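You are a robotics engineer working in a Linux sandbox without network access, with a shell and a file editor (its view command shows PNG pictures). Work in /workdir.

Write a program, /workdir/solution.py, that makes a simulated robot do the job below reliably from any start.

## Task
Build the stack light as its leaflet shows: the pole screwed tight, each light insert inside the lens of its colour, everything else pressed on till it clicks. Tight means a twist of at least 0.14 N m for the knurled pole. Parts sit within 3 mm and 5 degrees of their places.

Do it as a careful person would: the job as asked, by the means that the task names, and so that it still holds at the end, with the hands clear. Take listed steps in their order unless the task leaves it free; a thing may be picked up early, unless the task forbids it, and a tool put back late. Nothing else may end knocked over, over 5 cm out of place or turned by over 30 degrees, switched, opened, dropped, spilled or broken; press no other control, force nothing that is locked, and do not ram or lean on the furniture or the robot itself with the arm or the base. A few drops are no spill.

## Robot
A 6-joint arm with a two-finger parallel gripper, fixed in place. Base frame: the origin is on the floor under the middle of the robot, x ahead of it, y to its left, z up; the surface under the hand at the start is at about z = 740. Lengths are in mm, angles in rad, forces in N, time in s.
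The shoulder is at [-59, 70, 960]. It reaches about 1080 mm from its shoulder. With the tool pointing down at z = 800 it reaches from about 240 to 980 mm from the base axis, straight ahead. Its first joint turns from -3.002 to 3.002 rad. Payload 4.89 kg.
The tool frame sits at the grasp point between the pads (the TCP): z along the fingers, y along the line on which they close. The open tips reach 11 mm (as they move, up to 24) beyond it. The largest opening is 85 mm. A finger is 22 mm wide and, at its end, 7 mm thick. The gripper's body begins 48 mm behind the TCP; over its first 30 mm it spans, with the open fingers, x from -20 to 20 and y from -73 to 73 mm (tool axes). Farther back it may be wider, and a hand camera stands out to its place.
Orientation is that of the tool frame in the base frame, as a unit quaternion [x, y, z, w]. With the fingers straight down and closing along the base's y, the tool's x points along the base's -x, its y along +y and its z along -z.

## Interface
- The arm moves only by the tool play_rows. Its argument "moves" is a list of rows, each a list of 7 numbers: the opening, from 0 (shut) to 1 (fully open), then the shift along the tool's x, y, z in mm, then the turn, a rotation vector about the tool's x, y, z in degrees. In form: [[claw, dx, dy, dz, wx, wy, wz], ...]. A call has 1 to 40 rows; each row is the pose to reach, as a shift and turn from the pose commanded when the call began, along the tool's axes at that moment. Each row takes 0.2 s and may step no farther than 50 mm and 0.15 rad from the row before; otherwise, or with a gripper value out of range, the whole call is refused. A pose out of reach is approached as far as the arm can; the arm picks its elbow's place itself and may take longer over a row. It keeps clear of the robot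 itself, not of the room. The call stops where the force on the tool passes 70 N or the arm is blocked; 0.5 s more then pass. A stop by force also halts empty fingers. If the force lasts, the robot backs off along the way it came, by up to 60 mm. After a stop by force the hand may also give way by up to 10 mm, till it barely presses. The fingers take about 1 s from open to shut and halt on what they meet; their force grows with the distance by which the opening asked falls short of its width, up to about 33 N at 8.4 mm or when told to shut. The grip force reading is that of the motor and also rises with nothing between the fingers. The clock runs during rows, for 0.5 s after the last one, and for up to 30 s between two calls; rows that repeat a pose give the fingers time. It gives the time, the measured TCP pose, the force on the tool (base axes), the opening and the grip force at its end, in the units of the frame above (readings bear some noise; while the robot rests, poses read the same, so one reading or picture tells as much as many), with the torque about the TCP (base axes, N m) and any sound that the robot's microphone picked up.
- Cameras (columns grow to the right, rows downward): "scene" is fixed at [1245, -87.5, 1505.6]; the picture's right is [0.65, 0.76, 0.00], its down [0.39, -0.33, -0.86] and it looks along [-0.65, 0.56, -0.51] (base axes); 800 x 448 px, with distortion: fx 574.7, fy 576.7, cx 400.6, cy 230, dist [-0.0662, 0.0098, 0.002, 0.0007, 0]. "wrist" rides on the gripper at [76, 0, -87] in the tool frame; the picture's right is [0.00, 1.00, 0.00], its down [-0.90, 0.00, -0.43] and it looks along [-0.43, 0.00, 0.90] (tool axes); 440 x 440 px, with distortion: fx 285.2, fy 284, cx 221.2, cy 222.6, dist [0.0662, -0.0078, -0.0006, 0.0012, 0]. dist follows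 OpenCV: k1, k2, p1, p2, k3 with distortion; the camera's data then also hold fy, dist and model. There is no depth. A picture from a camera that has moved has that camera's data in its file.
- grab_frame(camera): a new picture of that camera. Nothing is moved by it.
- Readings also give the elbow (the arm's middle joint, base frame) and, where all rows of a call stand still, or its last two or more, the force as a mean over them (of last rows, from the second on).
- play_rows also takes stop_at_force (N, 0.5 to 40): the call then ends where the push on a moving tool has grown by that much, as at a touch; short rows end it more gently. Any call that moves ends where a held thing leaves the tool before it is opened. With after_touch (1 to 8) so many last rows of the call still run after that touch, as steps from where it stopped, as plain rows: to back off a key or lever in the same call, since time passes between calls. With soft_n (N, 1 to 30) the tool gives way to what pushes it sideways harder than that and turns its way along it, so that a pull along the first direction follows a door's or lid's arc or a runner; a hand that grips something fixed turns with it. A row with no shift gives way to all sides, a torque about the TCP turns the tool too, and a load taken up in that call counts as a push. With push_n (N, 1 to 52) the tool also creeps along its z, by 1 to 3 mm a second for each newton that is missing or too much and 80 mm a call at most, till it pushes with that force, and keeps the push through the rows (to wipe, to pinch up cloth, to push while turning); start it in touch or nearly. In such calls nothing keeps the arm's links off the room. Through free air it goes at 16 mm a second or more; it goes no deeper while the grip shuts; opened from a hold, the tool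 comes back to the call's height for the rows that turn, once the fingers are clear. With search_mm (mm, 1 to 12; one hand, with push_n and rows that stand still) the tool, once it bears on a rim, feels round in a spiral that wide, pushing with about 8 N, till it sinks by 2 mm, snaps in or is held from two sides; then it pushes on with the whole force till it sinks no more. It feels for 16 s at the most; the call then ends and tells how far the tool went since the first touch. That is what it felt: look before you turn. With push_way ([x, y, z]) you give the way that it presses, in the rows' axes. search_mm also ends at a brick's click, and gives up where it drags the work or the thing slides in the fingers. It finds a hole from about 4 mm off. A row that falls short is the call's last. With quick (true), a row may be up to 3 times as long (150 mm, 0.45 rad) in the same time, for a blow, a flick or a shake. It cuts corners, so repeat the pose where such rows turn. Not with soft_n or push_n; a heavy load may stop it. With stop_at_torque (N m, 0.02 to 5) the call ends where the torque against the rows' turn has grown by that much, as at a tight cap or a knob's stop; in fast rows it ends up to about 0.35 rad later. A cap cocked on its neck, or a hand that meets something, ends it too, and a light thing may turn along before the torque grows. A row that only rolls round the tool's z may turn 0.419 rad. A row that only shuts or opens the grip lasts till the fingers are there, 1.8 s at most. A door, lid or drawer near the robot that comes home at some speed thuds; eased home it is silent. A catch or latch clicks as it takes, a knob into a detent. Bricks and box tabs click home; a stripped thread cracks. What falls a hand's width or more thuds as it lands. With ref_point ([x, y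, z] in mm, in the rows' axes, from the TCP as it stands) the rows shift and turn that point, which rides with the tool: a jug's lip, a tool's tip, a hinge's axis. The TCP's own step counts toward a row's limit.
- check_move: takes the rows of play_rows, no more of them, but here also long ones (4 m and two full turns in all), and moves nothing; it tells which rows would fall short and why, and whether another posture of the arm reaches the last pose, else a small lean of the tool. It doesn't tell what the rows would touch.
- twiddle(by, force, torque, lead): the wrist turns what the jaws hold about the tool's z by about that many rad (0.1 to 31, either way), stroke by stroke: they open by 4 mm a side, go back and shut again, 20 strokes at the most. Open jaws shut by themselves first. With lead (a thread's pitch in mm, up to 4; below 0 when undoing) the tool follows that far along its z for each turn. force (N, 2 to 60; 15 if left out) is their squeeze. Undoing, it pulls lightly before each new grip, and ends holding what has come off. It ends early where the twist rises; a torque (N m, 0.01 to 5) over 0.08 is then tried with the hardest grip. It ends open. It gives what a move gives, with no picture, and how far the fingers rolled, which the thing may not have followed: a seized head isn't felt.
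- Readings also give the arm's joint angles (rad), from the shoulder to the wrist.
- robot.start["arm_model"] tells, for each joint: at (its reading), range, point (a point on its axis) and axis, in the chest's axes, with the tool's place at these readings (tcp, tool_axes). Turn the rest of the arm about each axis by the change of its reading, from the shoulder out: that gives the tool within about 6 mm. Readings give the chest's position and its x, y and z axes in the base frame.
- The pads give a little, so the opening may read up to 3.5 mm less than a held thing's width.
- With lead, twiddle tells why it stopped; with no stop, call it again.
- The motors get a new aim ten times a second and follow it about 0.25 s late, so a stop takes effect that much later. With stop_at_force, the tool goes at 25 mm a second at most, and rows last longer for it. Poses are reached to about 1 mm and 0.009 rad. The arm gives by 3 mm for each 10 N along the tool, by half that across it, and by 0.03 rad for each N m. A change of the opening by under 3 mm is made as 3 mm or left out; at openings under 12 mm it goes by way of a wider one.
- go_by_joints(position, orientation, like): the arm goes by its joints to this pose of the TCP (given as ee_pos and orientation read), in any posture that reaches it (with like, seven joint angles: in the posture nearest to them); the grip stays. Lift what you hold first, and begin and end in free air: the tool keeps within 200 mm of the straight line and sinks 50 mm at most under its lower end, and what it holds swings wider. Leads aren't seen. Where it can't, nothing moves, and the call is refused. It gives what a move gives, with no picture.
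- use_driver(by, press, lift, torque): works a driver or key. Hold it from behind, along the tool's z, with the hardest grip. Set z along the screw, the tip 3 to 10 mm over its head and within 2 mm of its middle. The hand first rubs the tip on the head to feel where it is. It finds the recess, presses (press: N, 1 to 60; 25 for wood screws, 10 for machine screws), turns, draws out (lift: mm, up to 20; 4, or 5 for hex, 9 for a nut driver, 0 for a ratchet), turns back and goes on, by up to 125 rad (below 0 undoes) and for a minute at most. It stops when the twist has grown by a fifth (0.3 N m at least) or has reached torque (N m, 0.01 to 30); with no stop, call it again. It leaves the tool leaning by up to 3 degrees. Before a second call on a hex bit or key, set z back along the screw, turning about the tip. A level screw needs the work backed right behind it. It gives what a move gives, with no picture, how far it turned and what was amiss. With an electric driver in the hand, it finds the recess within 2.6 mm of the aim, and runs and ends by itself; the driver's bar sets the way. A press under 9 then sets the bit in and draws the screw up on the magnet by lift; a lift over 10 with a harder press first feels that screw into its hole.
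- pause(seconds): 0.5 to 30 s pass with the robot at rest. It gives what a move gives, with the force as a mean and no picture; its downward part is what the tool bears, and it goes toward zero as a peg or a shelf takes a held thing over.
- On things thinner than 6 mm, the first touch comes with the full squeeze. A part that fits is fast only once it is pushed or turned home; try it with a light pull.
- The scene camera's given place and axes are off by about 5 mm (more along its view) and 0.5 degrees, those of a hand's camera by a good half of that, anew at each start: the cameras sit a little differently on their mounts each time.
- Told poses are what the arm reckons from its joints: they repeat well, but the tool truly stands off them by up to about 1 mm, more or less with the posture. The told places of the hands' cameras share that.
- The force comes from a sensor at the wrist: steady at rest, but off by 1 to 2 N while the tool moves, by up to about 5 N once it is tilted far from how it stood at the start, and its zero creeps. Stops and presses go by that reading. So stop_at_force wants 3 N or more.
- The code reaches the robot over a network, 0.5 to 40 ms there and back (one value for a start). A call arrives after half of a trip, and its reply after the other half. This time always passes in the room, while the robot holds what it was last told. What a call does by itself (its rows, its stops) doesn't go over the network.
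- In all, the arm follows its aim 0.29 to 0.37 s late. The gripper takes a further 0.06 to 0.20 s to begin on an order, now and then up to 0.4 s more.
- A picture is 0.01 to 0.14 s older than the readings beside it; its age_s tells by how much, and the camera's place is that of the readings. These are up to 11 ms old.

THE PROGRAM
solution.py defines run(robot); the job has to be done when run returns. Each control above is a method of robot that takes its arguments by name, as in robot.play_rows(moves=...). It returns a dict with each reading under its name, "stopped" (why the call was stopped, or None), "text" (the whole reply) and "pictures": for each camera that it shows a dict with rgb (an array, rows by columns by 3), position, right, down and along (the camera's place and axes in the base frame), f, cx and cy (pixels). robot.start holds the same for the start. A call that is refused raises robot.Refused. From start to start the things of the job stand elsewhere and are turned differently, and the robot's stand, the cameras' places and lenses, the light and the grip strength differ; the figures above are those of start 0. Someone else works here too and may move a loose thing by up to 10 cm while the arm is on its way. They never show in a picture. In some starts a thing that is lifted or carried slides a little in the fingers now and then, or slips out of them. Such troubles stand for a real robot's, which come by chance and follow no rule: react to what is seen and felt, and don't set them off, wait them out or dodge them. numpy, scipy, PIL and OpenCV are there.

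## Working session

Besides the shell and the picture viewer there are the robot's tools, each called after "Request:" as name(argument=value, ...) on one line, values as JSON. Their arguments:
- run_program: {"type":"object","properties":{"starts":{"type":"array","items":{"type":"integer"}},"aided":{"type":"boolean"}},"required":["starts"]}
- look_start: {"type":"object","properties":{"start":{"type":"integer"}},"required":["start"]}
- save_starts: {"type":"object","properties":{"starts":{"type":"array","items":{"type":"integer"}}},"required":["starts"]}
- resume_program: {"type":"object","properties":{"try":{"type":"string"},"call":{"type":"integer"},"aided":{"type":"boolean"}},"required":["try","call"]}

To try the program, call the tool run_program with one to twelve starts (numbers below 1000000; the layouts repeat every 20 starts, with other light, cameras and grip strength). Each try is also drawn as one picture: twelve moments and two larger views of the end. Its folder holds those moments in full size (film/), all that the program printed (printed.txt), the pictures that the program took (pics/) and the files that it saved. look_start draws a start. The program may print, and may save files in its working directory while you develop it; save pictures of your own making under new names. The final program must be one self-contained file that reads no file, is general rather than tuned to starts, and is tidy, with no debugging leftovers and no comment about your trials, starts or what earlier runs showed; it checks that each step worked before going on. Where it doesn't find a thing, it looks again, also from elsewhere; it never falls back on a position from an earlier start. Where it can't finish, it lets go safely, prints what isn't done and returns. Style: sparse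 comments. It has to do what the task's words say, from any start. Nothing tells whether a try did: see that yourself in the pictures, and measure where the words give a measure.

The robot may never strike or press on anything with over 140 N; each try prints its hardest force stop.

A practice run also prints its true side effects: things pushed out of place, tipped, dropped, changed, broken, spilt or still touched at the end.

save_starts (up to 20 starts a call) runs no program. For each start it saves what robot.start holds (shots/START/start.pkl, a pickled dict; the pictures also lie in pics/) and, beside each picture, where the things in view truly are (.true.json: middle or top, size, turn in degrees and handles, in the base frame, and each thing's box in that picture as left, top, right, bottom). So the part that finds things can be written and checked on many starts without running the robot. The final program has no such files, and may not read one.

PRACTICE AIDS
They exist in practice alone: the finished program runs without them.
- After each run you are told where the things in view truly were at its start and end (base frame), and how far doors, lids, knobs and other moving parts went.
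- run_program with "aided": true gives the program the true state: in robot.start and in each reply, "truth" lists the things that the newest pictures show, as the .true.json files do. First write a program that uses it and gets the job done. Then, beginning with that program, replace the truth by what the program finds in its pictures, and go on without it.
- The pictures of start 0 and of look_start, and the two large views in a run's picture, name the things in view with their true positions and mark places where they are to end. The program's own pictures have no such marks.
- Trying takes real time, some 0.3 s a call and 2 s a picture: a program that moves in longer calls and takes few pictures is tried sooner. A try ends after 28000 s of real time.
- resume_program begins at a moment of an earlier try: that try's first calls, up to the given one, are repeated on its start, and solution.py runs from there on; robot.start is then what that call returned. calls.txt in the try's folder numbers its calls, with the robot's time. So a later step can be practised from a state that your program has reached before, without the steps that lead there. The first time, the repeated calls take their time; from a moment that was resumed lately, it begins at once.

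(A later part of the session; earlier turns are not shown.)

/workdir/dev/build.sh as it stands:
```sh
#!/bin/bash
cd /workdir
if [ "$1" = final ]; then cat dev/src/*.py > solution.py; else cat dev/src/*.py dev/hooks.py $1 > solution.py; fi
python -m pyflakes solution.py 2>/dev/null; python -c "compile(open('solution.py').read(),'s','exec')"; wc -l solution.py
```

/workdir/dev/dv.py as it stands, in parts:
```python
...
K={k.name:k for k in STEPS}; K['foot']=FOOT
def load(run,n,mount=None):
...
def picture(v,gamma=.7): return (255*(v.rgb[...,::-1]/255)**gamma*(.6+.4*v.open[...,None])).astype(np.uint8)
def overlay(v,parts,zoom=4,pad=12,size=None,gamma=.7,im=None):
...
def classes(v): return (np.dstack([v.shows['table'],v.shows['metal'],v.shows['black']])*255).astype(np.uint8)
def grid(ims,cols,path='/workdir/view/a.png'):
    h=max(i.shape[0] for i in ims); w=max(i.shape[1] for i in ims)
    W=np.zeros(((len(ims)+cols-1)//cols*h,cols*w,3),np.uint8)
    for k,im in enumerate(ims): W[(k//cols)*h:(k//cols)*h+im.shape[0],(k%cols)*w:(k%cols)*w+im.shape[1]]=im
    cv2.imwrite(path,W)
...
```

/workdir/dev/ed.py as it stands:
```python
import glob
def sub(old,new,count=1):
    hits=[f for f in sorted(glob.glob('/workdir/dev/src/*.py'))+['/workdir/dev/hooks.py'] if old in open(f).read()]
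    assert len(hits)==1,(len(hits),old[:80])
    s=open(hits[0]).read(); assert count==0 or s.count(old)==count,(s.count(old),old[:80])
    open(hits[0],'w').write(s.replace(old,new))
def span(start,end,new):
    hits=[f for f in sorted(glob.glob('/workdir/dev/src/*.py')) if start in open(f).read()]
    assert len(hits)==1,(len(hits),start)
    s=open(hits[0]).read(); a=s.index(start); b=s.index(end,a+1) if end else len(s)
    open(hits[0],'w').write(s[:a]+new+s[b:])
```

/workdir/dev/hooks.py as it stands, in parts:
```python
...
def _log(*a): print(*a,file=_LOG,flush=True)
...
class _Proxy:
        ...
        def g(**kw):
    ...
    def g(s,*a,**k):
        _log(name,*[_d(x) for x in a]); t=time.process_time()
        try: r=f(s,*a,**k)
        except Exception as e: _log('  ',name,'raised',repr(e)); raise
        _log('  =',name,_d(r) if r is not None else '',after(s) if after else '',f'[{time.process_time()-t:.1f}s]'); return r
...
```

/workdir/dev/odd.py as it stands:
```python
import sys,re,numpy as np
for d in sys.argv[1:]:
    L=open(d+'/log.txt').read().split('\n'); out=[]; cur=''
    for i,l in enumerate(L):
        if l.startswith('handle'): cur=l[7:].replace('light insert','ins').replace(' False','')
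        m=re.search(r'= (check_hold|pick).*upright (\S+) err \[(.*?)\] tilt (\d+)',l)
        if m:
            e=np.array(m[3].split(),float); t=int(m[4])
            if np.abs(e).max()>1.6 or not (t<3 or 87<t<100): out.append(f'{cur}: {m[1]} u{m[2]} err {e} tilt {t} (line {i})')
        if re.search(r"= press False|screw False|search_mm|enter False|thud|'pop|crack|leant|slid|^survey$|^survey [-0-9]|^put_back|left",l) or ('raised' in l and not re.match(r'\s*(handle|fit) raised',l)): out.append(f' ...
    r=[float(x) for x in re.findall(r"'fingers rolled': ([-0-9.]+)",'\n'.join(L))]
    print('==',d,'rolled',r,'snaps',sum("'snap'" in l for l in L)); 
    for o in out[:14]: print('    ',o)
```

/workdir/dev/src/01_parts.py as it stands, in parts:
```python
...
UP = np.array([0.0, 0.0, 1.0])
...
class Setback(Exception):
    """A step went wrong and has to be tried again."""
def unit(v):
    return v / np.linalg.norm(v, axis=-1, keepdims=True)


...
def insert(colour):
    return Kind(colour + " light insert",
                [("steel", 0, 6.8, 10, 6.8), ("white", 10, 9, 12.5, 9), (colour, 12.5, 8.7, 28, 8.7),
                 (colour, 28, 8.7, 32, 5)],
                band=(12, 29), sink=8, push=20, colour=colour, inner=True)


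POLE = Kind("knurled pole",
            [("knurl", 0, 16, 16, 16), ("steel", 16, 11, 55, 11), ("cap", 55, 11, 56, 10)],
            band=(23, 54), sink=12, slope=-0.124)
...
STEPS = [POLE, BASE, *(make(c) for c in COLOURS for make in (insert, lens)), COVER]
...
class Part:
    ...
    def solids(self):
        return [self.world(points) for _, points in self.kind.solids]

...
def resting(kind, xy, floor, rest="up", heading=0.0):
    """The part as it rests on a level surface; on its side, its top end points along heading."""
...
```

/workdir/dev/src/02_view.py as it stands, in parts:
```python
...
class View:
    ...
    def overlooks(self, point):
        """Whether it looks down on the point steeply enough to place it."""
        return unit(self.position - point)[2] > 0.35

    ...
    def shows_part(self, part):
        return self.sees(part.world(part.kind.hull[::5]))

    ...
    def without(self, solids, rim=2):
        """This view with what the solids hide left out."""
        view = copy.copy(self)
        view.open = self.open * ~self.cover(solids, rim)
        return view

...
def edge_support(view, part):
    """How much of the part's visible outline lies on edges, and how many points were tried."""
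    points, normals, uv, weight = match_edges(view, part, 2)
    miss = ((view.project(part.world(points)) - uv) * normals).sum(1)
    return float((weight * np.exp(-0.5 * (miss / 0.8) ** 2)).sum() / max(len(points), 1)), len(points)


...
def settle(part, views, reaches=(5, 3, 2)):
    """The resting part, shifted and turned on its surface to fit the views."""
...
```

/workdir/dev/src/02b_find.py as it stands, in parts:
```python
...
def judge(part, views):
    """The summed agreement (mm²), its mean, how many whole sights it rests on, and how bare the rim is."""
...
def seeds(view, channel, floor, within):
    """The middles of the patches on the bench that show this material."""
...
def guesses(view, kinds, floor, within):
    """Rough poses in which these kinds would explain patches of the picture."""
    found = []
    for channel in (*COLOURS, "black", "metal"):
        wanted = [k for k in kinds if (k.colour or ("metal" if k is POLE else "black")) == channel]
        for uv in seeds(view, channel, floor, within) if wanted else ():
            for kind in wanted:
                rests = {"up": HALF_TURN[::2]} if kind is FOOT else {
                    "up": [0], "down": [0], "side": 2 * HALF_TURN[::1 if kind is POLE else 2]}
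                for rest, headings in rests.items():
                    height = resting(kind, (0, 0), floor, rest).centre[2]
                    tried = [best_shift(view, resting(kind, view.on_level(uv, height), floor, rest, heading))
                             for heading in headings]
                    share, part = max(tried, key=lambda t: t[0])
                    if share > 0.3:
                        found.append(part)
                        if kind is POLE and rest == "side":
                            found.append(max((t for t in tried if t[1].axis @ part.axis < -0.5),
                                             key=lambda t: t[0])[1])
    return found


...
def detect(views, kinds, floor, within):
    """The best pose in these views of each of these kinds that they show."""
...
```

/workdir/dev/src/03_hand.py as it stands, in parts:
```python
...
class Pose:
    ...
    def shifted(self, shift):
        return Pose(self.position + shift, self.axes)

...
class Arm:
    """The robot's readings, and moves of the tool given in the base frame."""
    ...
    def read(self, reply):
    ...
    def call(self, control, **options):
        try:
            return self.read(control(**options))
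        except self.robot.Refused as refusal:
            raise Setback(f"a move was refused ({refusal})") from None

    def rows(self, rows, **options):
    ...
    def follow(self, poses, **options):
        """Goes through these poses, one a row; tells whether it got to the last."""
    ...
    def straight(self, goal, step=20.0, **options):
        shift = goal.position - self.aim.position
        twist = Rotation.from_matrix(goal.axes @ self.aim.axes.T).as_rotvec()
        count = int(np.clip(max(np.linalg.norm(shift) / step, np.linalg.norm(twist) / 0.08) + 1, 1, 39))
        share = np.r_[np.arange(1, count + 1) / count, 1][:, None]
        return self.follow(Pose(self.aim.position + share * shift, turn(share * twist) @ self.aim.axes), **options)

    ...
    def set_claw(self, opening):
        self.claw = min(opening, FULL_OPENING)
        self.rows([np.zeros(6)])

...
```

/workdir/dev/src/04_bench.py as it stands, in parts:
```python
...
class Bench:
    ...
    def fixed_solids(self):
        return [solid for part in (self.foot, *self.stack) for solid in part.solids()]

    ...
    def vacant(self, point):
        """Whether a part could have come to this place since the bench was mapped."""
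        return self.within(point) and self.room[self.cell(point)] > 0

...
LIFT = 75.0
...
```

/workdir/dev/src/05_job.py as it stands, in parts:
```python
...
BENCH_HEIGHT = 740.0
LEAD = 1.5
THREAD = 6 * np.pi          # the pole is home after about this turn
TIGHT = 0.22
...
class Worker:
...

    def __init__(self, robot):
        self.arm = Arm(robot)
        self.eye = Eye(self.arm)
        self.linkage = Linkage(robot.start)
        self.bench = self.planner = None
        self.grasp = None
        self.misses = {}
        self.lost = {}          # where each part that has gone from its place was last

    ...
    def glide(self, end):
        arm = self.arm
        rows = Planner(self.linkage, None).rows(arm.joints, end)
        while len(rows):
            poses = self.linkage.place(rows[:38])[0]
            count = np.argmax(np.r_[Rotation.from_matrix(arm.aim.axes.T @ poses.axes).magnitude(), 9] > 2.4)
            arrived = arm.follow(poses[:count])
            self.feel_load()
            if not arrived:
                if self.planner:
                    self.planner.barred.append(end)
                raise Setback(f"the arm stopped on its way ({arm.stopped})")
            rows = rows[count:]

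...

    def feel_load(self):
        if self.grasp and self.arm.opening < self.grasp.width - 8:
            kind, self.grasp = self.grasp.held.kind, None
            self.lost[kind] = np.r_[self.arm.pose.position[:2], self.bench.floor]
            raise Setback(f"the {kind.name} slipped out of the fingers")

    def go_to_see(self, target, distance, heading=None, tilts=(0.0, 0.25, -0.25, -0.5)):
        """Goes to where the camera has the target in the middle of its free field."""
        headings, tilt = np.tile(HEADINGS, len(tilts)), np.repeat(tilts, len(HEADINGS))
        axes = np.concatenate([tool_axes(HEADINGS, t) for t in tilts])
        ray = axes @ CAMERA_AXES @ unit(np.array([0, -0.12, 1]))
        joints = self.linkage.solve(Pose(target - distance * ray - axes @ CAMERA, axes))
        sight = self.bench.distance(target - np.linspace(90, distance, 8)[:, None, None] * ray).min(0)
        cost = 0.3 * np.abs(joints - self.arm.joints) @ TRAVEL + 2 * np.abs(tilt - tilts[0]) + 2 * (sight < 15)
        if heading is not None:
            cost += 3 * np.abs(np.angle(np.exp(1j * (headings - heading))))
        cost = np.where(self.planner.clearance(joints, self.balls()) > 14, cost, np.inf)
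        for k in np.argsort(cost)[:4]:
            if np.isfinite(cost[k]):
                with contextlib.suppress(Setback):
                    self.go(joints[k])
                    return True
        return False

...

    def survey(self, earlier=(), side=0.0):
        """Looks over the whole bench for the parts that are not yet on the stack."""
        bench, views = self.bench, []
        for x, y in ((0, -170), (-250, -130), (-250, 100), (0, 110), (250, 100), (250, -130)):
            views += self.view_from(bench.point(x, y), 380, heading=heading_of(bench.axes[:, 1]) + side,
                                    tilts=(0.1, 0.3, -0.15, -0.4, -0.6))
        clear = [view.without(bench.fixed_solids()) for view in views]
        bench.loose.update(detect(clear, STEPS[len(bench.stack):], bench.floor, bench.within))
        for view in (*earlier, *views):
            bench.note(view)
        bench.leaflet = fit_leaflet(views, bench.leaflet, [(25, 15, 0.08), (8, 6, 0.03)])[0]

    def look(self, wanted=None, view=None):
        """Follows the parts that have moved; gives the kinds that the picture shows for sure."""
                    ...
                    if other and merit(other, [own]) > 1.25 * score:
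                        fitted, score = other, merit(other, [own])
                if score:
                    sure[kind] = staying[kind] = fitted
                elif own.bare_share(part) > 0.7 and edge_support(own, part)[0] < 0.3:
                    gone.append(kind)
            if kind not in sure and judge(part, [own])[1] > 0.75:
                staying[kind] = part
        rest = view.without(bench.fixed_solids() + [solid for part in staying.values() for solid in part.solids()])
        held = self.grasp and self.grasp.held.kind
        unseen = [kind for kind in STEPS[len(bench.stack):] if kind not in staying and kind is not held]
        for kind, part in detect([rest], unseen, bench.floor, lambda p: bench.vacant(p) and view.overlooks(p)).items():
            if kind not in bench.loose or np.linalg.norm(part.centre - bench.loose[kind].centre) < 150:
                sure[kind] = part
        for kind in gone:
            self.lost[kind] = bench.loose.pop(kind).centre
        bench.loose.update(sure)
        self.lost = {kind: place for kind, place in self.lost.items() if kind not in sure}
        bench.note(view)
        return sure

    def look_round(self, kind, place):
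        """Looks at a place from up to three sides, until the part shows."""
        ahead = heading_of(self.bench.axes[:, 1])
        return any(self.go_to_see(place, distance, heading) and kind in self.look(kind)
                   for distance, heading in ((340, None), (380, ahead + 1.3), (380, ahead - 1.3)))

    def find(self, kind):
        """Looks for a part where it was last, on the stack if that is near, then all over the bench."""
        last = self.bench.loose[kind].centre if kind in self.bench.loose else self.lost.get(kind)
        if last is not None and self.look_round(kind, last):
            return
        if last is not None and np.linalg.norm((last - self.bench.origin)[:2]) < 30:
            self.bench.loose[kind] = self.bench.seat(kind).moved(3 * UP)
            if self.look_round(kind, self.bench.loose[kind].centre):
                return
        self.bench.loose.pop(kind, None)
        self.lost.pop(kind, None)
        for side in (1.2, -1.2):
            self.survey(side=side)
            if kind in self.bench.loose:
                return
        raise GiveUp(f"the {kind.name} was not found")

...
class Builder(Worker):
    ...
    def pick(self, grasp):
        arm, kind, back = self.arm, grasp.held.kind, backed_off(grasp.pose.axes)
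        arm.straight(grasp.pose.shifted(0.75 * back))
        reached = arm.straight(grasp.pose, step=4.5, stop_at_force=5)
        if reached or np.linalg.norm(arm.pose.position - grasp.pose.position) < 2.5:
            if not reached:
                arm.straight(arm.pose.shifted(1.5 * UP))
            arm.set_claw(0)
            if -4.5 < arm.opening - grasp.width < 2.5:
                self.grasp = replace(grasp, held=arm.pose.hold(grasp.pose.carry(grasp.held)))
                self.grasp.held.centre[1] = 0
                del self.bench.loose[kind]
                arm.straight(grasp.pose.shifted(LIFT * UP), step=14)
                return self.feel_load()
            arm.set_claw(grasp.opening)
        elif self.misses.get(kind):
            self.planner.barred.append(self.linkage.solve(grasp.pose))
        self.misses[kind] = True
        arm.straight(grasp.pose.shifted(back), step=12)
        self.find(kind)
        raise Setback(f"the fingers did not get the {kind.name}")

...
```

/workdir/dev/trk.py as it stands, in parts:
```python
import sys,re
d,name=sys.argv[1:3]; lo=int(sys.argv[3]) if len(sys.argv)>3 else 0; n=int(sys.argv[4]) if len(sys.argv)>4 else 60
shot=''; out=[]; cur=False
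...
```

Request:
run_program(starts=[36,37,38,39,40,41,42,43], aided=true)

```text
start 36: the program ran to its end; ended at 807 s after 392 calls; force stops 0; side effects: none; picture: runs/020_start36/film.png
truly, at the start (base frame, mm): knurled pole middle [200.0, 649.0, 754.0], turned 69.0 degrees; black terminal base middle [267.0, 523.0, 761.0], turned 81.0 degrees; green light insert middle [200.0, 848.0, 749.0], turned -100.0 degrees; green lens middle [487.0, 676.0, 766.0], turned 148.0 degrees; orange light insert middle [303.0, 842.0, 749.0], turned -60.0 degrees; orange lens middle [406.0, 588.0, 766.0], turned 33.0 degrees; red light insert middle [403.0, 786.0, 749.0], turned 21.0 degrees; red lens middle [311.0, 607.0, 766.0], turned 9.0 degrees; black top cover middle [121.0, 818.0, 748.0], turned 14.0 degrees
truly, at the end (base frame, mm): knurled pole middle [320.0, 725.0, 788.0], turned 99.0 degrees; black terminal base middle [320.0, 725.0, 825.0], turned 81.0 degrees; green lens middle [320.0, 725.0, 862.0], turned 163.0 degrees; orange lens middle [320.0, 725.0, 904.0], turned 48.0 degrees; red lens middle [320.0, 725.0, 947.0], turned 5.0 degrees; black top cover middle [320.0, 725.0, 971.0], turned 0.0 degrees
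calls 392 shots 47 time 807.4 cpu 51

start 37: the program ran to its end; ended at 732 s after 357 calls; force stops 0; side effects: none; picture: runs/020_start37/film.png
truly, at the start (base frame, mm): knurled pole middle [618.0, 608.0, 754.0], turned -122.0 degrees; black terminal base middle [205.0, 585.0, 761.0], turned -40.0 degrees; green light insert middle [309.0, 515.0, 749.0], turned 121.0 degrees; green lens middle [511.0, 579.0, 766.0], turned 51.0 degrees; orange light insert middle [622.0, 713.0, 749.0], turned 170.0 degrees; orange lens middle [452.0, 700.0, 766.0], turned -127.0 degrees; red light insert middle [71.0, 628.0, 749.0], turned 113.0 degrees; red lens middle [306.0, 699.0, 766.0], turned -129.0 degrees; black top cover middle [171.0, 744.0, 748.0], turned -17.0 degrees
truly, at the end (base frame, mm): knurled pole middle [420.0, 575.0, 788.0], turned -54.0 degrees; black terminal base middle [420.0, 575.0, 825.0], turned -55.0 degrees; green lens middle [420.0, 575.0, 862.0], turned 51.0 degrees; orange lens middle [420.0, 575.0, 904.0], turned -127.0 degrees; red lens middle [420.0, 575.0, 947.0], turned -144.0 degrees; black top cover middle [420.0, 575.0, 971.0], turned -47.0 degrees
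Trying again: the fingers did not get the orange light insert.
calls 357 shots 43 time 731.6 cpu 38

start 38: the program ran to its end; ended at 834 s after 400 calls; force stops 0; side effects: none; picture: runs/020_start38/film.png
truly, at the start (base frame, mm): knurled pole middle [559.0, 649.0, 754.0], turned 144.0 degrees; black terminal base middle [98.0, 820.0, 761.0], turned -87.0 degrees; green light insert middle [242.0, 644.0, 749.0], turned 75.0 degrees; green lens middle [516.0, 486.0, 766.0], turned -154.0 degrees; orange light insert middle [720.0, 784.0, 749.0], turned 4.0 degrees; orange lens middle [565.0, 730.0, 766.0], turned 131.0 degrees; red light insert middle [272.0, 875.0, 749.0], turned -76.0 degrees; red lens middle [433.0, 833.0, 766.0], turned -175.0 degrees; black top cover middle [448.0, 634.0, 748.0], turned 22.0 degrees; brass cup holder middle [0.0, 665.0, 763.0], turned -90.0 degrees; brass cup holder middle [-60.0, 665.0, 763.0], turned -90.0 degrees; black thumb nut middle [62.0, 695.0, 747.0], turned -90.0 degrees; brass cup holder middle [0.0, 720.0, 763.0], turned -90.0 degrees; brass cup holder middle [-60.0, 720.0, 763.0], turned -90.0 degrees; red suction cup middle [10.0, 775.0, 755.0], turned -90.0 degrees; red suction cup middle [-55.0, 775.0, 755.0], turned -90.0 degrees
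truly, at the end (base frame, mm): knurled pole middle [420.0, 725.0, 788.0], turned 84.0 degrees; black terminal base middle [420.0, 725.0, 825.0], turned -117.0 degrees; green lens middle [420.0, 725.0, 862.0], turned -139.0 degrees; orange lens middle [420.0, 725.0, 904.0], turned 131.0 degrees; red lens middle [420.0, 725.0, 946.0], turned 170.0 degrees; black top cover middle [420.0, 725.0, 971.0], turned 22.0 degrees
calls 400 shots 47 time 834.0 cpu 51

start 39: the program ran to its end; ended at 814 s after 403 calls; force stops 0; side effects: none; picture: runs/020_start39/film.png
truly, at the start (base frame, mm): knurled pole middle [243.0, 688.0, 754.0], turned 46.0 degrees; black terminal base middle [243.0, 597.0, 761.0], turned -23.0 degrees; green light insert middle [41.0, 650.0, 749.0], turned 41.0 degrees; green lens middle [584.0, 583.0, 766.0], turned 104.0 degrees; orange light insert middle [661.0, 676.0, 749.0], turned -149.0 degrees; orange lens middle [454.0, 440.0, 766.0], turned -100.0 degrees; red light insert middle [90.0, 569.0, 749.0], turned 164.0 degrees; red lens middle [486.0, 632.0, 766.0], turned -164.0 degrees; black top cover middle [213.0, 445.0, 748.0], turned 116.0 degrees; brass cup holder middle [-110.0, 565.0, 763.0], turned -90.0 degrees; brass cup holder middle [-50.0, 565.0, 763.0], turned -90.0 degrees; brass cup holder middle [-110.0, 620.0, 763.0], turned -90.0 degrees; brass cup holder middle [-50.0, 620.0, 763.0], turned -90.0 degrees; black thumb nut middle [12.0, 595.0, 747.0], turned -90.0 degrees; red suction cup middle [-105.0, 675.0, 755.0], turned -90.0 degrees; red suction cup middle [-40.0, 675.0, 755.0], turned -90.0 degrees
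truly, at the end (base frame, mm): knurled pole middle [370.0, 625.0, 788.0], turned -7.0 degrees; black terminal base middle [370.0, 625.0, 825.0], turned -38.0 degrees; green lens middle [370.0, 625.0, 862.0], turned 119.0 degrees; orange lens middle [370.0, 625.0, 904.0], turned -85.0 degrees; red lens middle [370.0, 625.0, 946.0], turned -164.0 degrees; black top cover middle [370.0, 625.0, 971.0], turned 119.0 degrees
Trying again: the orange light insert slipped out of the fingers.
Trying again: the red light insert slipped out of the fingers.
calls 403 shots 50 time 814.2 cpu 46

start 40: the program ran to its end; ended at 810 s after 394 calls; force stops 0; side effects: none; picture: runs/020_start40/film.png
truly, at the start (base frame, mm): knurled pole middle [760.0, 685.0, 754.0], turned 10.0 degrees; black terminal base middle [266.0, 656.0, 761.0], turned 46.0 degrees; green light insert middle [340.0, 556.0, 749.0], turned -8.0 degrees; green lens middle [394.0, 740.0, 766.0], turned -91.0 degrees; orange light insert middle [595.0, 667.0, 749.0], turned -85.0 degrees; orange lens middle [140.0, 553.0, 766.0], turned 113.0 degrees; red light insert middle [493.0, 646.0, 749.0], turned 48.0 degrees; red lens middle [470.0, 773.0, 766.0], turned 62.0 degrees; black top cover middle [411.0, 483.0, 748.0], turned 98.0 degrees; brass cup holder middle [0.0, 565.0, 763.0], turned -90.0 degrees; black thumb nut middle [62.0, 595.0, 747.0], turned -90.0 degrees; brass cup holder middle [0.0, 620.0, 763.0], turned -90.0 degrees; brass cup holder middle [-60.0, 565.0, 763.0], turned -90.0 degrees; brass cup holder middle [-60.0, 620.0, 763.0], turned -90.0 degrees; red suction cup middle [10.0, 675.0, 755.0], turned -90.0 degrees
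truly, at the end (base frame, mm): knurled pole middle [420.0, 625.0, 788.0], turned -19.0 degrees; black terminal base middle [420.0, 625.0, 825.0], turned 31.0 degrees; green lens middle [420.0, 625.0, 862.0], turned -91.0 degrees; orange lens middle [420.0, 625.0, 904.0], turned 98.0 degrees; red lens middle [420.0, 625.0, 946.0], turned 62.0 degrees; black top cover middle [420.0, 625.0, 971.0], turned 113.0 degrees
Trying again: the fingers did not get the orange light insert.
calls 394 shots 48 time 809.6 cpu 49

start 41: the program ran to its end; ended at 810 s after 399 calls; force stops 0; side effects: none; picture: runs/020_start41/film.png
truly, at the start (base frame, mm): knurled pole middle [549.0, 677.0, 754.0], turned -150.0 degrees; black terminal base middle [463.0, 584.0, 761.0], turned 120.0 degrees; green light insert middle [201.0, 599.0, 749.0], turned 37.0 degrees; green lens middle [334.0, 506.0, 766.0], turned -149.0 degrees; orange light insert middle [536.0, 521.0, 749.0], turned 138.0 degrees; orange lens middle [466.0, 671.0, 766.0], turned 95.0 degrees; red light insert middle [219.0, 681.0, 749.0], turned 105.0 degrees; red lens middle [368.0, 756.0, 766.0], turned 143.0 degrees; black top cover middle [317.0, 432.0, 748.0], turned 8.0 degrees
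truly, at the end (base frame, mm): knurled pole middle [370.0, 625.0, 788.0], turned 22.0 degrees; black terminal base middle [370.0, 625.0, 825.0], turned 135.0 degrees; green lens middle [370.0, 625.0, 862.0], turned -148.0 degrees; orange lens middle [370.0, 625.0, 904.0], turned 95.0 degrees; red lens middle [370.0, 625.0, 946.0], turned 158.0 degrees; black top cover middle [370.0, 625.0, 971.0], turned 23.0 degrees
Trying again: the orange light insert slipped out of the fingers.
calls 399 shots 48 time 809.9 cpu 54

start 42: the program ran to its end; ended at 670 s after 329 calls; force stops 0; side effects: none; picture: runs/020_start42/film.png
truly, at the start (base frame, mm): knurled pole middle [732.0, 458.0, 754.0], turned -172.0 degrees; black terminal base middle [319.0, 470.0, 761.0], turned 0.0 degrees; green light insert middle [347.0, 585.0, 749.0], turned 143.0 degrees; green lens middle [600.0, 648.0, 766.0], turned 135.0 degrees; orange light insert middle [669.0, 733.0, 749.0], turned 120.0 degrees; orange lens middle [486.0, 742.0, 766.0], turned 151.0 degrees; red light insert middle [172.0, 524.0, 749.0], turned -89.0 degrees; red lens middle [379.0, 731.0, 766.0], turned -87.0 degrees; black top cover middle [260.0, 617.0, 748.0], turned -39.0 degrees
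truly, at the end (base frame, mm): knurled pole middle [470.0, 625.0, 788.0], turned -55.0 degrees; black terminal base middle [470.0, 625.0, 825.0], turned 0.0 degrees; green lens middle [470.0, 625.0, 862.0], turned 135.0 degrees; orange lens middle [470.0, 625.0, 904.0], turned 151.0 degrees; red lens middle [470.0, 625.0, 947.0], turned -102.0 degrees; black top cover middle [470.0, 625.0, 971.0], turned -54.0 degrees
calls 329 shots 39 time 670.0 cpu 34

start 43: the program ran to its end; ended at 578 s after 279 calls; force stops 0; side effects: none; picture: runs/020_start43/film.png
truly, at the start (base frame, mm): knurled pole middle [491.0, 674.0, 754.0], turned -134.0 degrees; black terminal base middle [272.0, 715.0, 761.0], turned 154.0 degrees; green light insert middle [421.0, 694.0, 749.0], turned 92.0 degrees; green lens middle [607.0, 536.0, 766.0], turned 62.0 degrees; orange light insert middle [442.0, 471.0, 749.0], turned -149.0 degrees; orange lens middle [443.0, 594.0, 766.0], turned 16.0 degrees; red light insert middle [570.0, 748.0, 749.0], turned -29.0 degrees; red lens middle [137.0, 561.0, 766.0], turned -2.0 degrees; black top cover middle [36.0, 743.0, 748.0], turned -168.0 degrees; black thumb nut middle [-38.0, 545.0, 747.0], turned -90.0 degrees; brass cup holder middle [-100.0, 515.0, 763.0], turned -90.0 degrees; brass cup holder middle [-100.0, 570.0, 763.0], turned -90.0 degrees; red suction cup middle [-90.0, 625.0, 755.0], turned -90.0 degrees; brass cup holder middle [-160.0, 515.0, 763.0], turned -90.0 degrees; brass cup holder middle [-160.0, 570.0, 763.0], turned -90.0 degrees; red suction cup middle [-155.0, 625.0, 755.0], turned -90.0 degrees
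truly, at the end (base frame, mm): knurled pole middle [320.0, 575.0, 788.0], turned 71.0 degrees; black terminal base middle [320.0, 575.0, 825.0], turned 139.0 degrees; green lens middle [320.0, 575.0, 862.0], turned 77.0 degrees; orange light insert middle [371.0, 404.0, 756.0], turned -116.0 degrees; orange lens middle [443.0, 594.0, 766.0], turned 16.0 degrees; red light insert middle [570.0, 748.0, 749.0], turned -29.0 degrees; red lens middle [137.0, 561.0, 766.0], turned -2.0 degrees; black top cover middle [36.0, 743.0, 748.0], turned -168.0 degrees; stack light leaflet middle [320.0, 884.0, 873.0], turned 0.0 degrees
Trying again: the orange light insert slipped out of the fingers.
Trying again: the orange light insert slipped out of the fingers.
Stopped: the orange light insert was not found. Not fitted: orange light insert, orange lens, red light insert, red lens, top cover.
calls 279 shots 48 time 578.3 cpu 39
```

```bash
cd /workdir; python dev/trk.py runs/020_start43 "orange light insert"; python dev/odd.py runs/020_* | cut -c1-200
```

```text
344 handle orange light insert False
351 #207s30 look <  side [442.9 471.  749. ] h31 err [0.9 0.  0. ] tilt 90
352  = approach (G(P[454.7 478. 766.4] h31 t0.85 w17.4 c1.1), P[449.2 470.6 769.7] h-120 t-0.72, up) 
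353 pick G(P[454.7 478. 766.4] h31 t0.85 w17.4 c1.1)
359  = pick [-4.2 0. 21.9] upright -41.2 err [ 0.9 -0.2 0.5] tilt 90
360 put P[449.2 470.6 769.7] h-120 t-0.72 up
365  = check_hold V [-4.2 0. 21.9] upright -41.2 err [ 0.5 -0.1 0.6] tilt 0
367 #215s31 look   -
372  put raised Setback('the orange light insert slipped out of the fingers')
373  handle raised Setback('the orange light insert slipped out of the fingers')
374 handle orange light insert False
376 find orange light insert
380 #220s32 look <  side [419.5 417.3 749. ] h-119 err [-0.5 -0.7  0. ] tilt 90
387 #225s33 look <  side [419.9 417.8 749. ] h-119 err [-0.1 -0.2  0. ] tilt 90
388  = approach (G(P[412.7 405. 768.5] h61 t-0.57 w17.4 c1.6), P[405.6 416.5 770.6] h-75 t1.00, up) 
389 pick G(P[412.7 405. 768.5] h61 t-0.57 w17.4 c1.6)
395  = pick [-1.8 0. 24.3] upright 57.4 err [-0.2 -0.4 0.5] tilt 89
396 put P[405.6 416.5 770.6] h-75 t1.00 up
399  put raised Setback('the orange light insert slipped out of the fingers')
400  handle raised Setback('the orange light insert slipped out of the fingers')
401 handle orange light insert False
403 find orange light insert
407 #233s34 look < -
411 #236s35 look < -
416 #240s36 look < -
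431 #259s42 survey -
446 #278s48 survey -
447  find raised GiveUp('the orange light insert was not found')
448  approach raised GiveUp('the orange light insert was not found')
449  handle raised GiveUp('the orange light insert was not found')
450  fit raised GiveUp('the orange light insert was not found')
== runs/020_start36 rolled [18.675, 0.0] snaps 8
     knurled pole: pick u-0.2 err [-0.  -1.7  0.3] tilt 0 (line 107)
     red ins: pick u57.4 err [-1.7 -1.5 -0.5] tilt 90 (line 544)
== runs/020_start37 rolled [16.93, 1.937] snaps 8
     orange ins: pick raised Setback('the fingers did not get the orange light insert') (line 304)
== runs/020_start38 rolled [18.5, 0.14] snaps 8
== runs/020_start39 rolled [18.5] snaps 8
     knurled pole: pick u-39.7 err [ 2.2  0.4 -0.2] tilt 97 (line 77)
     orange ins: #215 rows7  t 468.9 p [585.2 567.7 844.3] F [ 1.1  0.7 -0.9] M [-0.13, 0.12, -0.03] w 0.0 35.1 stopped in row 5: the held thing left the tool; the com (line 365)
     orange ins: put raised Setback('the orange light insert slipped out of the fingers') (line 367)
     red ins: pick u-41.3 err [ 1.9 -0.3 -0.4] tilt 90 (line 544)
     red ins: #308 rows20  t 640.4 p [115.5 567.3 840.8] F [ 0.2  1.  -1.9] M [0.05, 0.25, 0.06] w 0.0 34.6 stopped in row 6: the held thing left the tool; the comm (line 546)
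     red ins: put raised Setback('the red light insert slipped out of the fingers') (line 548)
== runs/020_start40 rolled [17.453, 1.449] snaps 8
     orange ins: pick raised Setback('the fingers did not get the orange light insert') (line 363)
== runs/020_start41 rolled [18.151, 0.506] snaps 8
     orange ins: #199 rows18 {'stop_at_force': 5} t 442.8 p [521.5 512.2 783.6] F [0.2 1.3 0. ] M [-0.13, -0.02, 0.08] w 0.0 30.8 stopped in row 17: the held thing lef (line 333)
     orange ins: put raised Setback('the orange light insert slipped out of the fingers') (line 337)
     orange ins: #255 rows8 {'push_n': 8, 'search_mm': 4} t 549.1 p [369.3 625.  918.2] F [-0.6 -0.1  7.4] M [-0.06, 0.01, 0.02] w 17.9 40.8 stopped in row 8: it sank  (line 441)
     red lens: check_hold u0.0 err [-0.7  1.7 -0. ] tilt 0 (line 640)
== runs/020_start42 rolled [16.93, 1.92] snaps 8
     knurled pole: check_hold u58.2 err [ 0.4 -2.  -0. ] tilt 1 (line 51)
     orange ins: pick u-41.0 err [ 1.2 -1.7  0.4] tilt 89 (line 293)
== runs/020_start43 rolled [18.5, 0.14] snaps 3
     green ins: #168 rows8 {'push_n': 8, 'search_mm': 4} t 379.5 p [319.7 573.9 875.7] F [-1.5 -1.2  7.6] M [0.01, -0.01, -0.01] w 17.6 37.2 stopped in row 8: it sank (line 276)
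     orange ins: #216 rows18 {'stop_at_force': 5} t 470.4 p [448.6 470.4 786. ] F [-1.7 -0.3  0.2] M [0.05, -0.16, 0.13] w 0.0 29.9 stopped in row 16: the held thing l (line 368)
     orange ins: put raised Setback('the orange light insert slipped out of the fingers') (line 372)
     orange ins: #230 rows20  t 499.0 p [400.7 410.9 826.2] F [ 2.2 -0.1  1. ] M [-0.06, 0.23, 0.15] w 0.0 29.8 stopped in row 9: the held thing left the tool; the com (line 397)
     orange ins: put raised Setback('the orange light insert slipped out of the fingers') (line 399)
     orange ins: survey (line 417)
     orange ins: survey (line 432)
     orange ins: find raised GiveUp('the orange light insert was not found') (line 447)
     orange ins: approach raised GiveUp('the orange light insert was not found') (line 448)
```

```bash
cd /workdir; sed -n 354,400p runs/020_start43/log.txt | grep -v miss | cut -c1-170; cat > /tmp/a.py <<'E'
import sys; sys.path.insert(0,'/workdir/dev')
from dv import *
d='/workdir/runs/020_start43'
ims=[picture(load(d,n)) for n in (31,33,34,35,36,37)]
grid(ims,3)
E
python /tmp/a.py
```

```text
pick G(P[454.7 478.  766.4] h31 t0.85 w17.4 c1.1)
   #208 rows2  t 451.9 p [474.3 489.4 817.5] F [-0.6 -0.4  0.7] M [0.08, -0.08, -0.04] w 32.0 0.0  
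   #209 rows14 {'stop_at_force': 5} t 455.4 p [454.8 477.8 766.6] F [-0.6 -0.7  0.9] M [0.11, -0.09, -0.06] w 32.0 0.1  
   #210 rows1  t 456.9 p [454.8 477.9 766.6] F [-0.6 -0.4  0.9] M [0.06, -0.03, -0.03] w 18.0 37.4  
   #211 rows7  t 458.9 p [454.7 477.8 841.1] F [-1.1 -0.3  0.2] M [0.05, -0.09, 0.0] w 18.0 36.6  
  = pick  [-4.2  0.  21.9] upright -41.2 err [ 0.9 -0.2  0.5] tilt 90 [0.0s]
put P[449.2 470.6 769.7] h-120 t-0.72 up
   #212 rows20  t 463.7 p [449.4 471.5 843.4] F [-2.2 -0.1  0. ] M [0.01, -0.19, 0.15] w 18.0 37.3  
   #213 rows5  t 465.3 p [449.3 470.1 844.2] F [-2.4  0.2  0.2] M [0.01, -0.23, 0.17] w 18.0 36.8  
check_hold
   #215 shot 31
  = check_hold V [-4.2  0.  21.9] upright -41.2 err [ 0.5 -0.1  0.6] tilt 0 [0.2s]
look
  = look   [0.1s]
   #216 rows18 {'stop_at_force': 5} t 470.4 p [448.6 470.4 786. ] F [-1.7 -0.3  0.2] M [0.05, -0.16, 0.13] w 0.0 29.9 stopped in row 16: the held thing left the tool; the
   #217 rows18 {'stop_at_force': 4} t 474.4 p [449.  470.6 765.4] F [-1.9 -0.2  1.1] M [0.06, -0.19, 0.16] w 0.0 29.7 stopped in row 18: the force on the tool changed by 
   put raised Setback('the orange light insert slipped out of the fingers')
   handle raised Setback('the orange light insert slipped out of the fingers')
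handle orange light insert False
approach orange light insert False
find orange light insert
   #218 rows8  t 476.7 p [464.8 498.5 975.7] F [ 0.5  0.2 -0.1] M [-0.04, 0.08, -0.03] w 0.0 29.6  
look orange light insert
   #220 shot 32
  = look <orange lens up [442.8 593.7 766. ] h0 err [-0.2 -0.3  0. ] tilt 0> <orange light insert side [419.5 417.3 749. ] h-119 err [-0.5 -0.7  0. ] tilt 90>  [0.4s]
  = find   [0.4s]
   #221 rows1  t 480.1 p [464.8 498.6 975.4] F [ 0.2  0.3 -0.2] M [-0.04, 0.02, -0.03] w 32.0 0.1  
   #222 rows20  t 484.8 p [442.1 420.9 850.3] F [1.6 0.7 1.1] M [-0.14, 0.22, 0.05] w 32.0 0.1  
   #223 rows8  t 487.1 p [402.3 386.  840.7] F [2.5 0.3 1.1] M [-0.12, 0.3, 0.15] w 32.0 0.0  
look orange light insert
   #225 shot 33
  = look <orange light insert side [419.9 417.8 749. ] h-119 err [-0.1 -0.2  0. ] tilt 90>  [0.4s]
  = approach (G(P[412.7 405.  768.5] h61 t-0.57 w17.4 c1.6), P[405.6 416.5 770.6] h-75 t1.00, up)  [1.5s]
pick G(P[412.7 405.  768.5] h61 t-0.57 w17.4 c1.6)
   #226 rows2  t 489.9 p [404.5 391.7 822.5] F [1.9 0.4 0.9] M [-0.12, 0.23, 0.1] w 32.0 0.1  
   #227 rows14 {'stop_at_force': 5} t 493.3 p [412.9 405.  768.3] F [2.4 0.  1.4] M [-0.1, 0.3, 0.16] w 32.0 0.1  
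   #228 rows1  t 494.6 p [412.9 405.  768.5] F [2.2 0.4 1.3] M [-0.1, 0.29, 0.16] w 18.0 37.1  
   #229 rows7  t 496.7 p [412.7 404.9 844. ] F [2.  0.5 0.5] M [-0.1, 0.23, 0.09] w 18.0 37.2  
  = pick  [-1.8  0.  24.3] upright 57.4 err [-0.2 -0.4  0.5] tilt 89 [0.0s]
put P[405.6 416.5 770.6] h-75 t1.00 up
   #230 rows20  t 499.0 p [400.7 410.9 826.2] F [ 2.2 -0.1  1. ] M [-0.06, 0.23, 0.15] w 0.0 29.8 stopped in row 9: the held thing left the tool; the commanded pose is  {
   put raised Setback('the orange light insert slipped out of the fingers')
```

View /workdir/view/a.png

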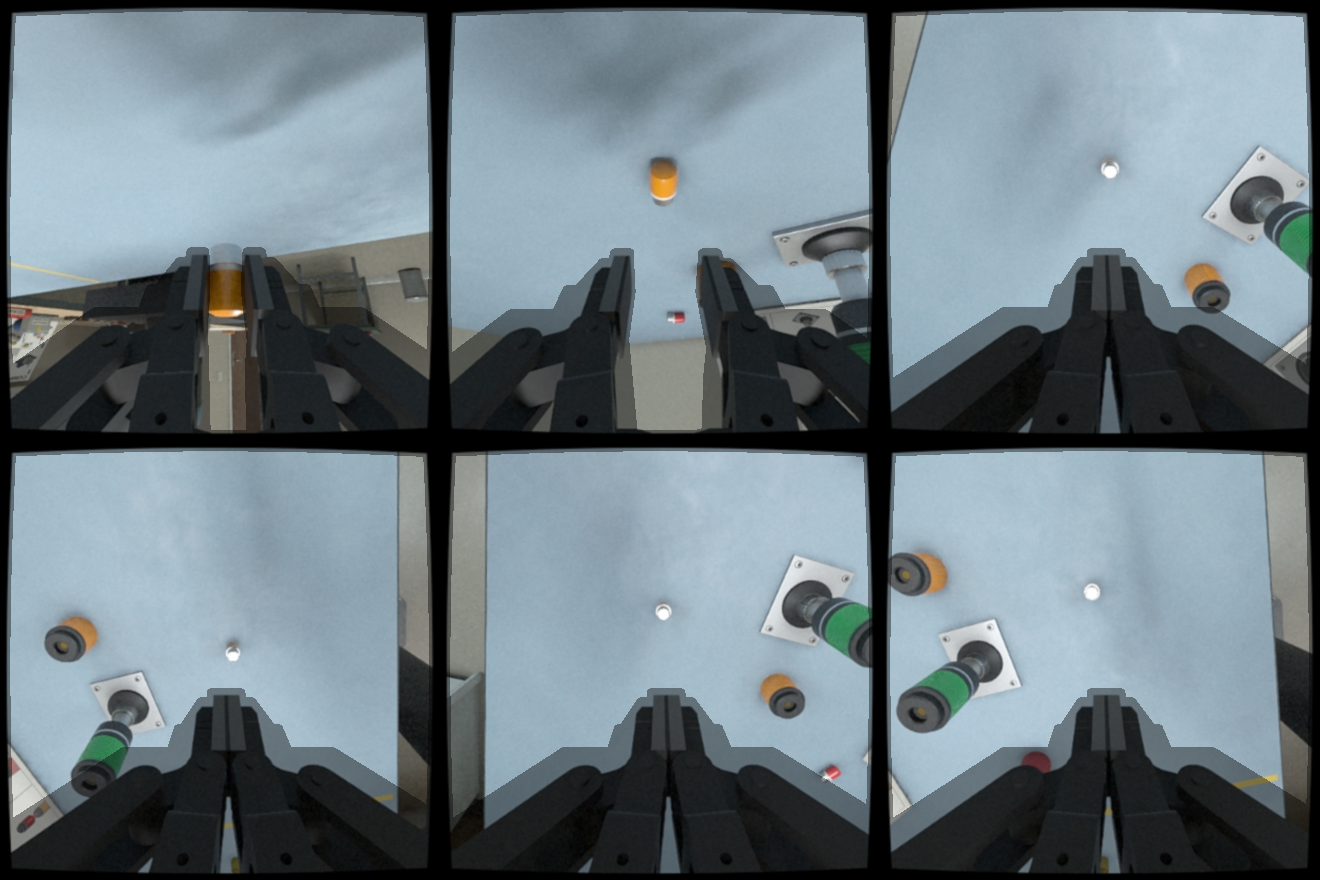

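```bash
cd /workdir; cat > /tmp/a.py <<'E'
import sys; sys.path.insert(0,'/workdir/dev')
from dv import *
d='/workdir/runs/020_start43'; k=K['orange light insert']
p=resting(k,(371,404),740,'down'); ims=[]
for n in range(34,49):
    v=load(d,n)
    if v.shows_part(p)<.5: continue
    q=settle(p,[v]); ok=lambda x:np.linalg.norm(x-p.centre)<50
    print(n,'steep %.2f'%unit(v.position-p.centre)[2],np.array(judge(q,[v])),np.array(edge_support(v,q)),'seeds',len(seeds(v,'orange',740,ok)),len(seeds(v,'metal',740,ok)),[(g.rest) for g in guesses(v,[k],740,ok)],[x.rest for x in detect([v],[k],740,ok).values()])
    ims+= [overlay(v,[q],size=200),overlay(v,[q],size=200,im=classes(v))]
grid(ims,8)
E
python /tmp/a.py
```

```text
34 steep 0.97 [413.25   1.13   1.     1.  ] [ 0.55 52.  ] seeds 0 1 [] []
35 steep 0.92 [317.74   0.77   1.     1.  ] [ 0.58 45.  ] seeds 0 1 [] []
36 steep 0.97 [369.24   1.01   1.     1.  ] [ 0.62 47.  ] seeds 0 1 [] []
37 steep 0.99 [389.6    1.21   1.     1.  ] [ 0.61 44.  ] seeds 0 1 [] []
43 steep 0.93 [332.7    0.84   1.     1.  ] [ 0.55 45.  ] seeds 0 1 [] []
```

View /workdir/view/a.png

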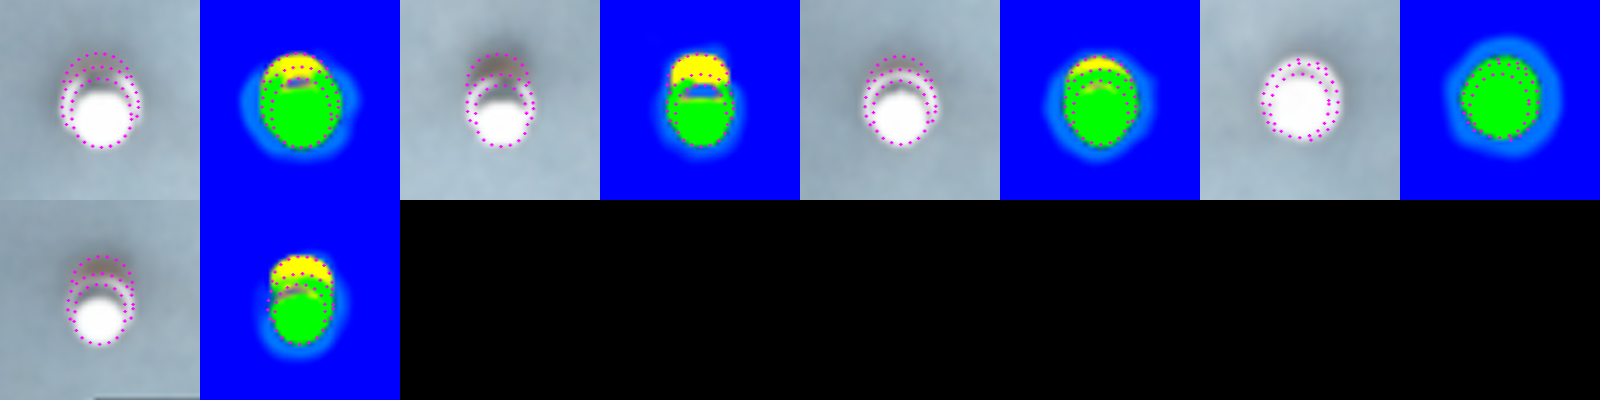

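```bash
cd /workdir; python - <<'E'
import sys,re; sys.path.insert(0,'dev')
from ed import *
sub('''    def __init__(self, robot):
        self.robot = robot
        self.heard = ""
''','''    def __init__(self, robot, after_call):
        self.robot, self.after_call = robot, after_call
        self.heard = ""
''')
sub('''            return self.read(control(**options))
        except self.robot.Refused as refusal:
            raise Setback(f"a move was refused ({refusal})") from None
''','''            reply = self.read(control(**options))
        except self.robot.Refused as refusal:
            raise Setback(f"a move was refused ({refusal})") from None
        self.after_call()
        return reply
''')
sub('self.arm = Arm(robot)','self.arm = Arm(robot, self.feel_load)')
p='dev/src/05_job.py'; s=open(p).read()
s=s.replace('''                arm.straight(grasp.pose.shifted(LIFT * UP), step=14)
                return self.feel_load()
''','''                arm.straight(grasp.pose.shifted(LIFT * UP), step=14)
                return
''')
s=re.sub(r'\n +self\.feel_load\(\)(?=\n)','',s)
s=s.replace('''            arrived = arm.follow(poses[:count])
            if not arrived:''','''            if not arm.follow(poses[:count]):''')
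open(p,'w').write(s)
span('    def feel_load(self):','    def go_to_see(','''    def feel_load(self):
        arm = self.arm
        if self.grasp and arm.opening < self.grasp.width - 8:
            kind, self.grasp, arm.aim = self.grasp.held.kind, None, arm.pose
            self.lost[kind] = np.r_[arm.pose.position[:2], self.bench.floor]
            arm.straight(arm.pose.shifted(40 * UP))
            raise Setback(f"the {kind.name} slipped out of the fingers")

''')
sub('''        wanted = [k for k in kinds if (k.colour or ("metal" if k is POLE else "black")) == channel]
''','''        wanted = [k for k in kinds if (k.colour or ("metal" if k is POLE else "black")) == channel]
        if channel == "metal" and len(kinds) == 1 and kinds[0].inner:
            wanted = kinds      # an insert that stands on its head hardly shows its colour
''')
span('''        rest = view.without(bench.fixed_solids() + [solid for part in staying''','''        for kind in gone:''','''        for kind in gone:
            self.lost[kind] = bench.loose.pop(kind).centre
        held = self.grasp and self.grasp.held.kind
        for kinds in (STEPS[len(bench.stack):], [wanted] if wanted and wanted not in bench.loose else []):
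            rest = view.without(bench.fixed_solids() + [solid for part in staying.values() for solid in part.solids()])
            unseen = [kind for kind in kinds if kind not in staying and kind is not held]
            for kind, part in detect([rest], unseen, bench.floor, lambda p: bench.vacant(p) and view.overlooks(p)).items():
                if kind not in bench.loose or np.linalg.norm(part.centre - bench.loose[kind].centre) < 150:
                    sure[kind] = staying[kind] = part
XXX''')
sub('''XXX        for kind in gone:
            self.lost[kind] = bench.loose.pop(kind).centre
''','')
span('''        return any(self.go_to_see(place, distance, heading) and''','''    def find(self, kind):''','''        return any(self.go_to_see(place, distance, heading, tilts) and kind in self.look(kind)
                   for distance, heading, tilts in ((340, None, STEEP), (360, ahead + 1.3, SLANTING),
                                                    (360, ahead - 1.3, SLANTING)))

''')
sub('heading=None, tilts=(0.0, 0.25, -0.25, -0.5)):','heading=None, tilts=STEEP):')
sub('LEAD = 1.5\n','STEEP, SLANTING = (0.0, 0.25, -0.25, -0.5), (-0.4, -0.2, 0.0, 0.25)     # tilts of the tool for looking, best first\nLEAD = 1.5\n')
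sub('def survey(self, earlier=(), side=0.0):','def survey(self, earlier=(), side=0.0, tilts=(0.1, 0.3, -0.15, -0.4, -0.6)):')
sub(''' + side,
                                    tilts=(0.1, 0.3, -0.15, -0.4, -0.6))''',''' + side, tilts=tilts)''')
sub('''        for side in (1.2, -1.2):
            self.survey(side=side)
''','''        for side, tilts in ((1.2, STEEP), (-1.2, SLANTING), (0.0, SLANTING)):
            self.survey(side=side, tilts=tilts)
''')
E
sed -n '/    def look(self/,/def look_round/p' dev/src/05_job.py
cat > dev/x_drop.py <<'E'

import random
_R=random.Random(); _D={'n':0}
_follow2=Arm.follow
def _f2(s,poses,**k):
    b=_S['b']
    if b.grasp and not _D.get('busy') and _D['n']<_MAXD and not (k.get('stop_at_force')==4):
        if not _D.get('seeded'): _D['seeded']=1; _R.seed(int(abs(s.pose.position[0]*1000))+_SEED)
        i=_R.randrange(len(poses.position)); at=poses.position[i]
        near=np.linalg.norm((at-b.bench.origin)[:2])<70
        if _R.random()<(_PNEAR if near else _PFAR) and at[2]>790:
            _D['busy']=1; _D['n']+=1; g=b.grasp
            try:
                _follow2(s,poses[:i+1],**k); b.grasp=None
                _log('DROP',g.held.kind.name,((at-b.bench.origin)@b.bench.axes).round(),'stack',len(b.bench.stack)); print('DROP',g.held.kind.name,((at-b.bench.origin)@b.bench.axes).round())
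                s.set_claw(g.width+8); b.grasp=g; s.set_claw(0)
            finally: _D['busy']=0
            return _follow2(s,poses[i:],**k)
    return _follow2(s,poses,**k)
Arm.follow=_f2
_MAXD,_PNEAR,_PFAR,_SEED=5,0.12,0.05,0
E
dev/build.sh dev/x_drop.py
```

```text
    def look(self, wanted=None, view=None):
        """Follows the parts that have moved; gives the kinds that the picture shows for sure."""
        bench, view = self.bench, view or self.eye.shot()
        sure, staying, gone = {}, {}, []
        for kind, part in bench.loose.items():
            own = bench.unhidden(view, part)
            if own.shows_part(part) > 0.6 and view.overlooks(part.centre):
                fitted = settle(part, [own])
                score = merit(fitted, [own], expected=True)
                if kind is wanted:
                    other = detect([own], [kind], bench.floor, lambda p: np.linalg.norm(p - part.centre) < 40).get(kind)
                    if other and merit(other, [own]) > 1.25 * score:
                        fitted, score = other, merit(other, [own])
                if score:
                    sure[kind] = staying[kind] = fitted
                elif own.bare_share(part) > 0.7 and edge_support(own, part)[0] < 0.3:
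                    gone.append(kind)
            if kind not in sure and judge(part, [own])[1] > 0.75:
                staying[kind] = part
        for kind in gone:
            self.lost[kind] = bench.loose.pop(kind).centre
        held = self.grasp and self.grasp.held.kind
        for kinds in (STEPS[len(bench.stack):], [wanted] if wanted and wanted not in bench.loose else []):
            rest = view.without(bench.fixed_solids() + [solid for part in staying.values() for solid in part.solids()])
            unseen = [kind for kind in kinds if kind not in staying and kind is not held]
            for kind, part in detect([rest], unseen, bench.floor, lambda p: bench.vacant(p) and view.overlooks(p)).items():
                if kind not in bench.loose or np.linalg.norm(part.centre - bench.loose[kind].centre) < 150:
                    sure[kind] = staying[kind] = part
        bench.loose.update(sure)
        self.lost = {kind: place for kind, place in self.lost.items() if kind not in sure}
        bench.note(view)
        return sure

    def look_round(self, kind, place):
1718 solution.py
```

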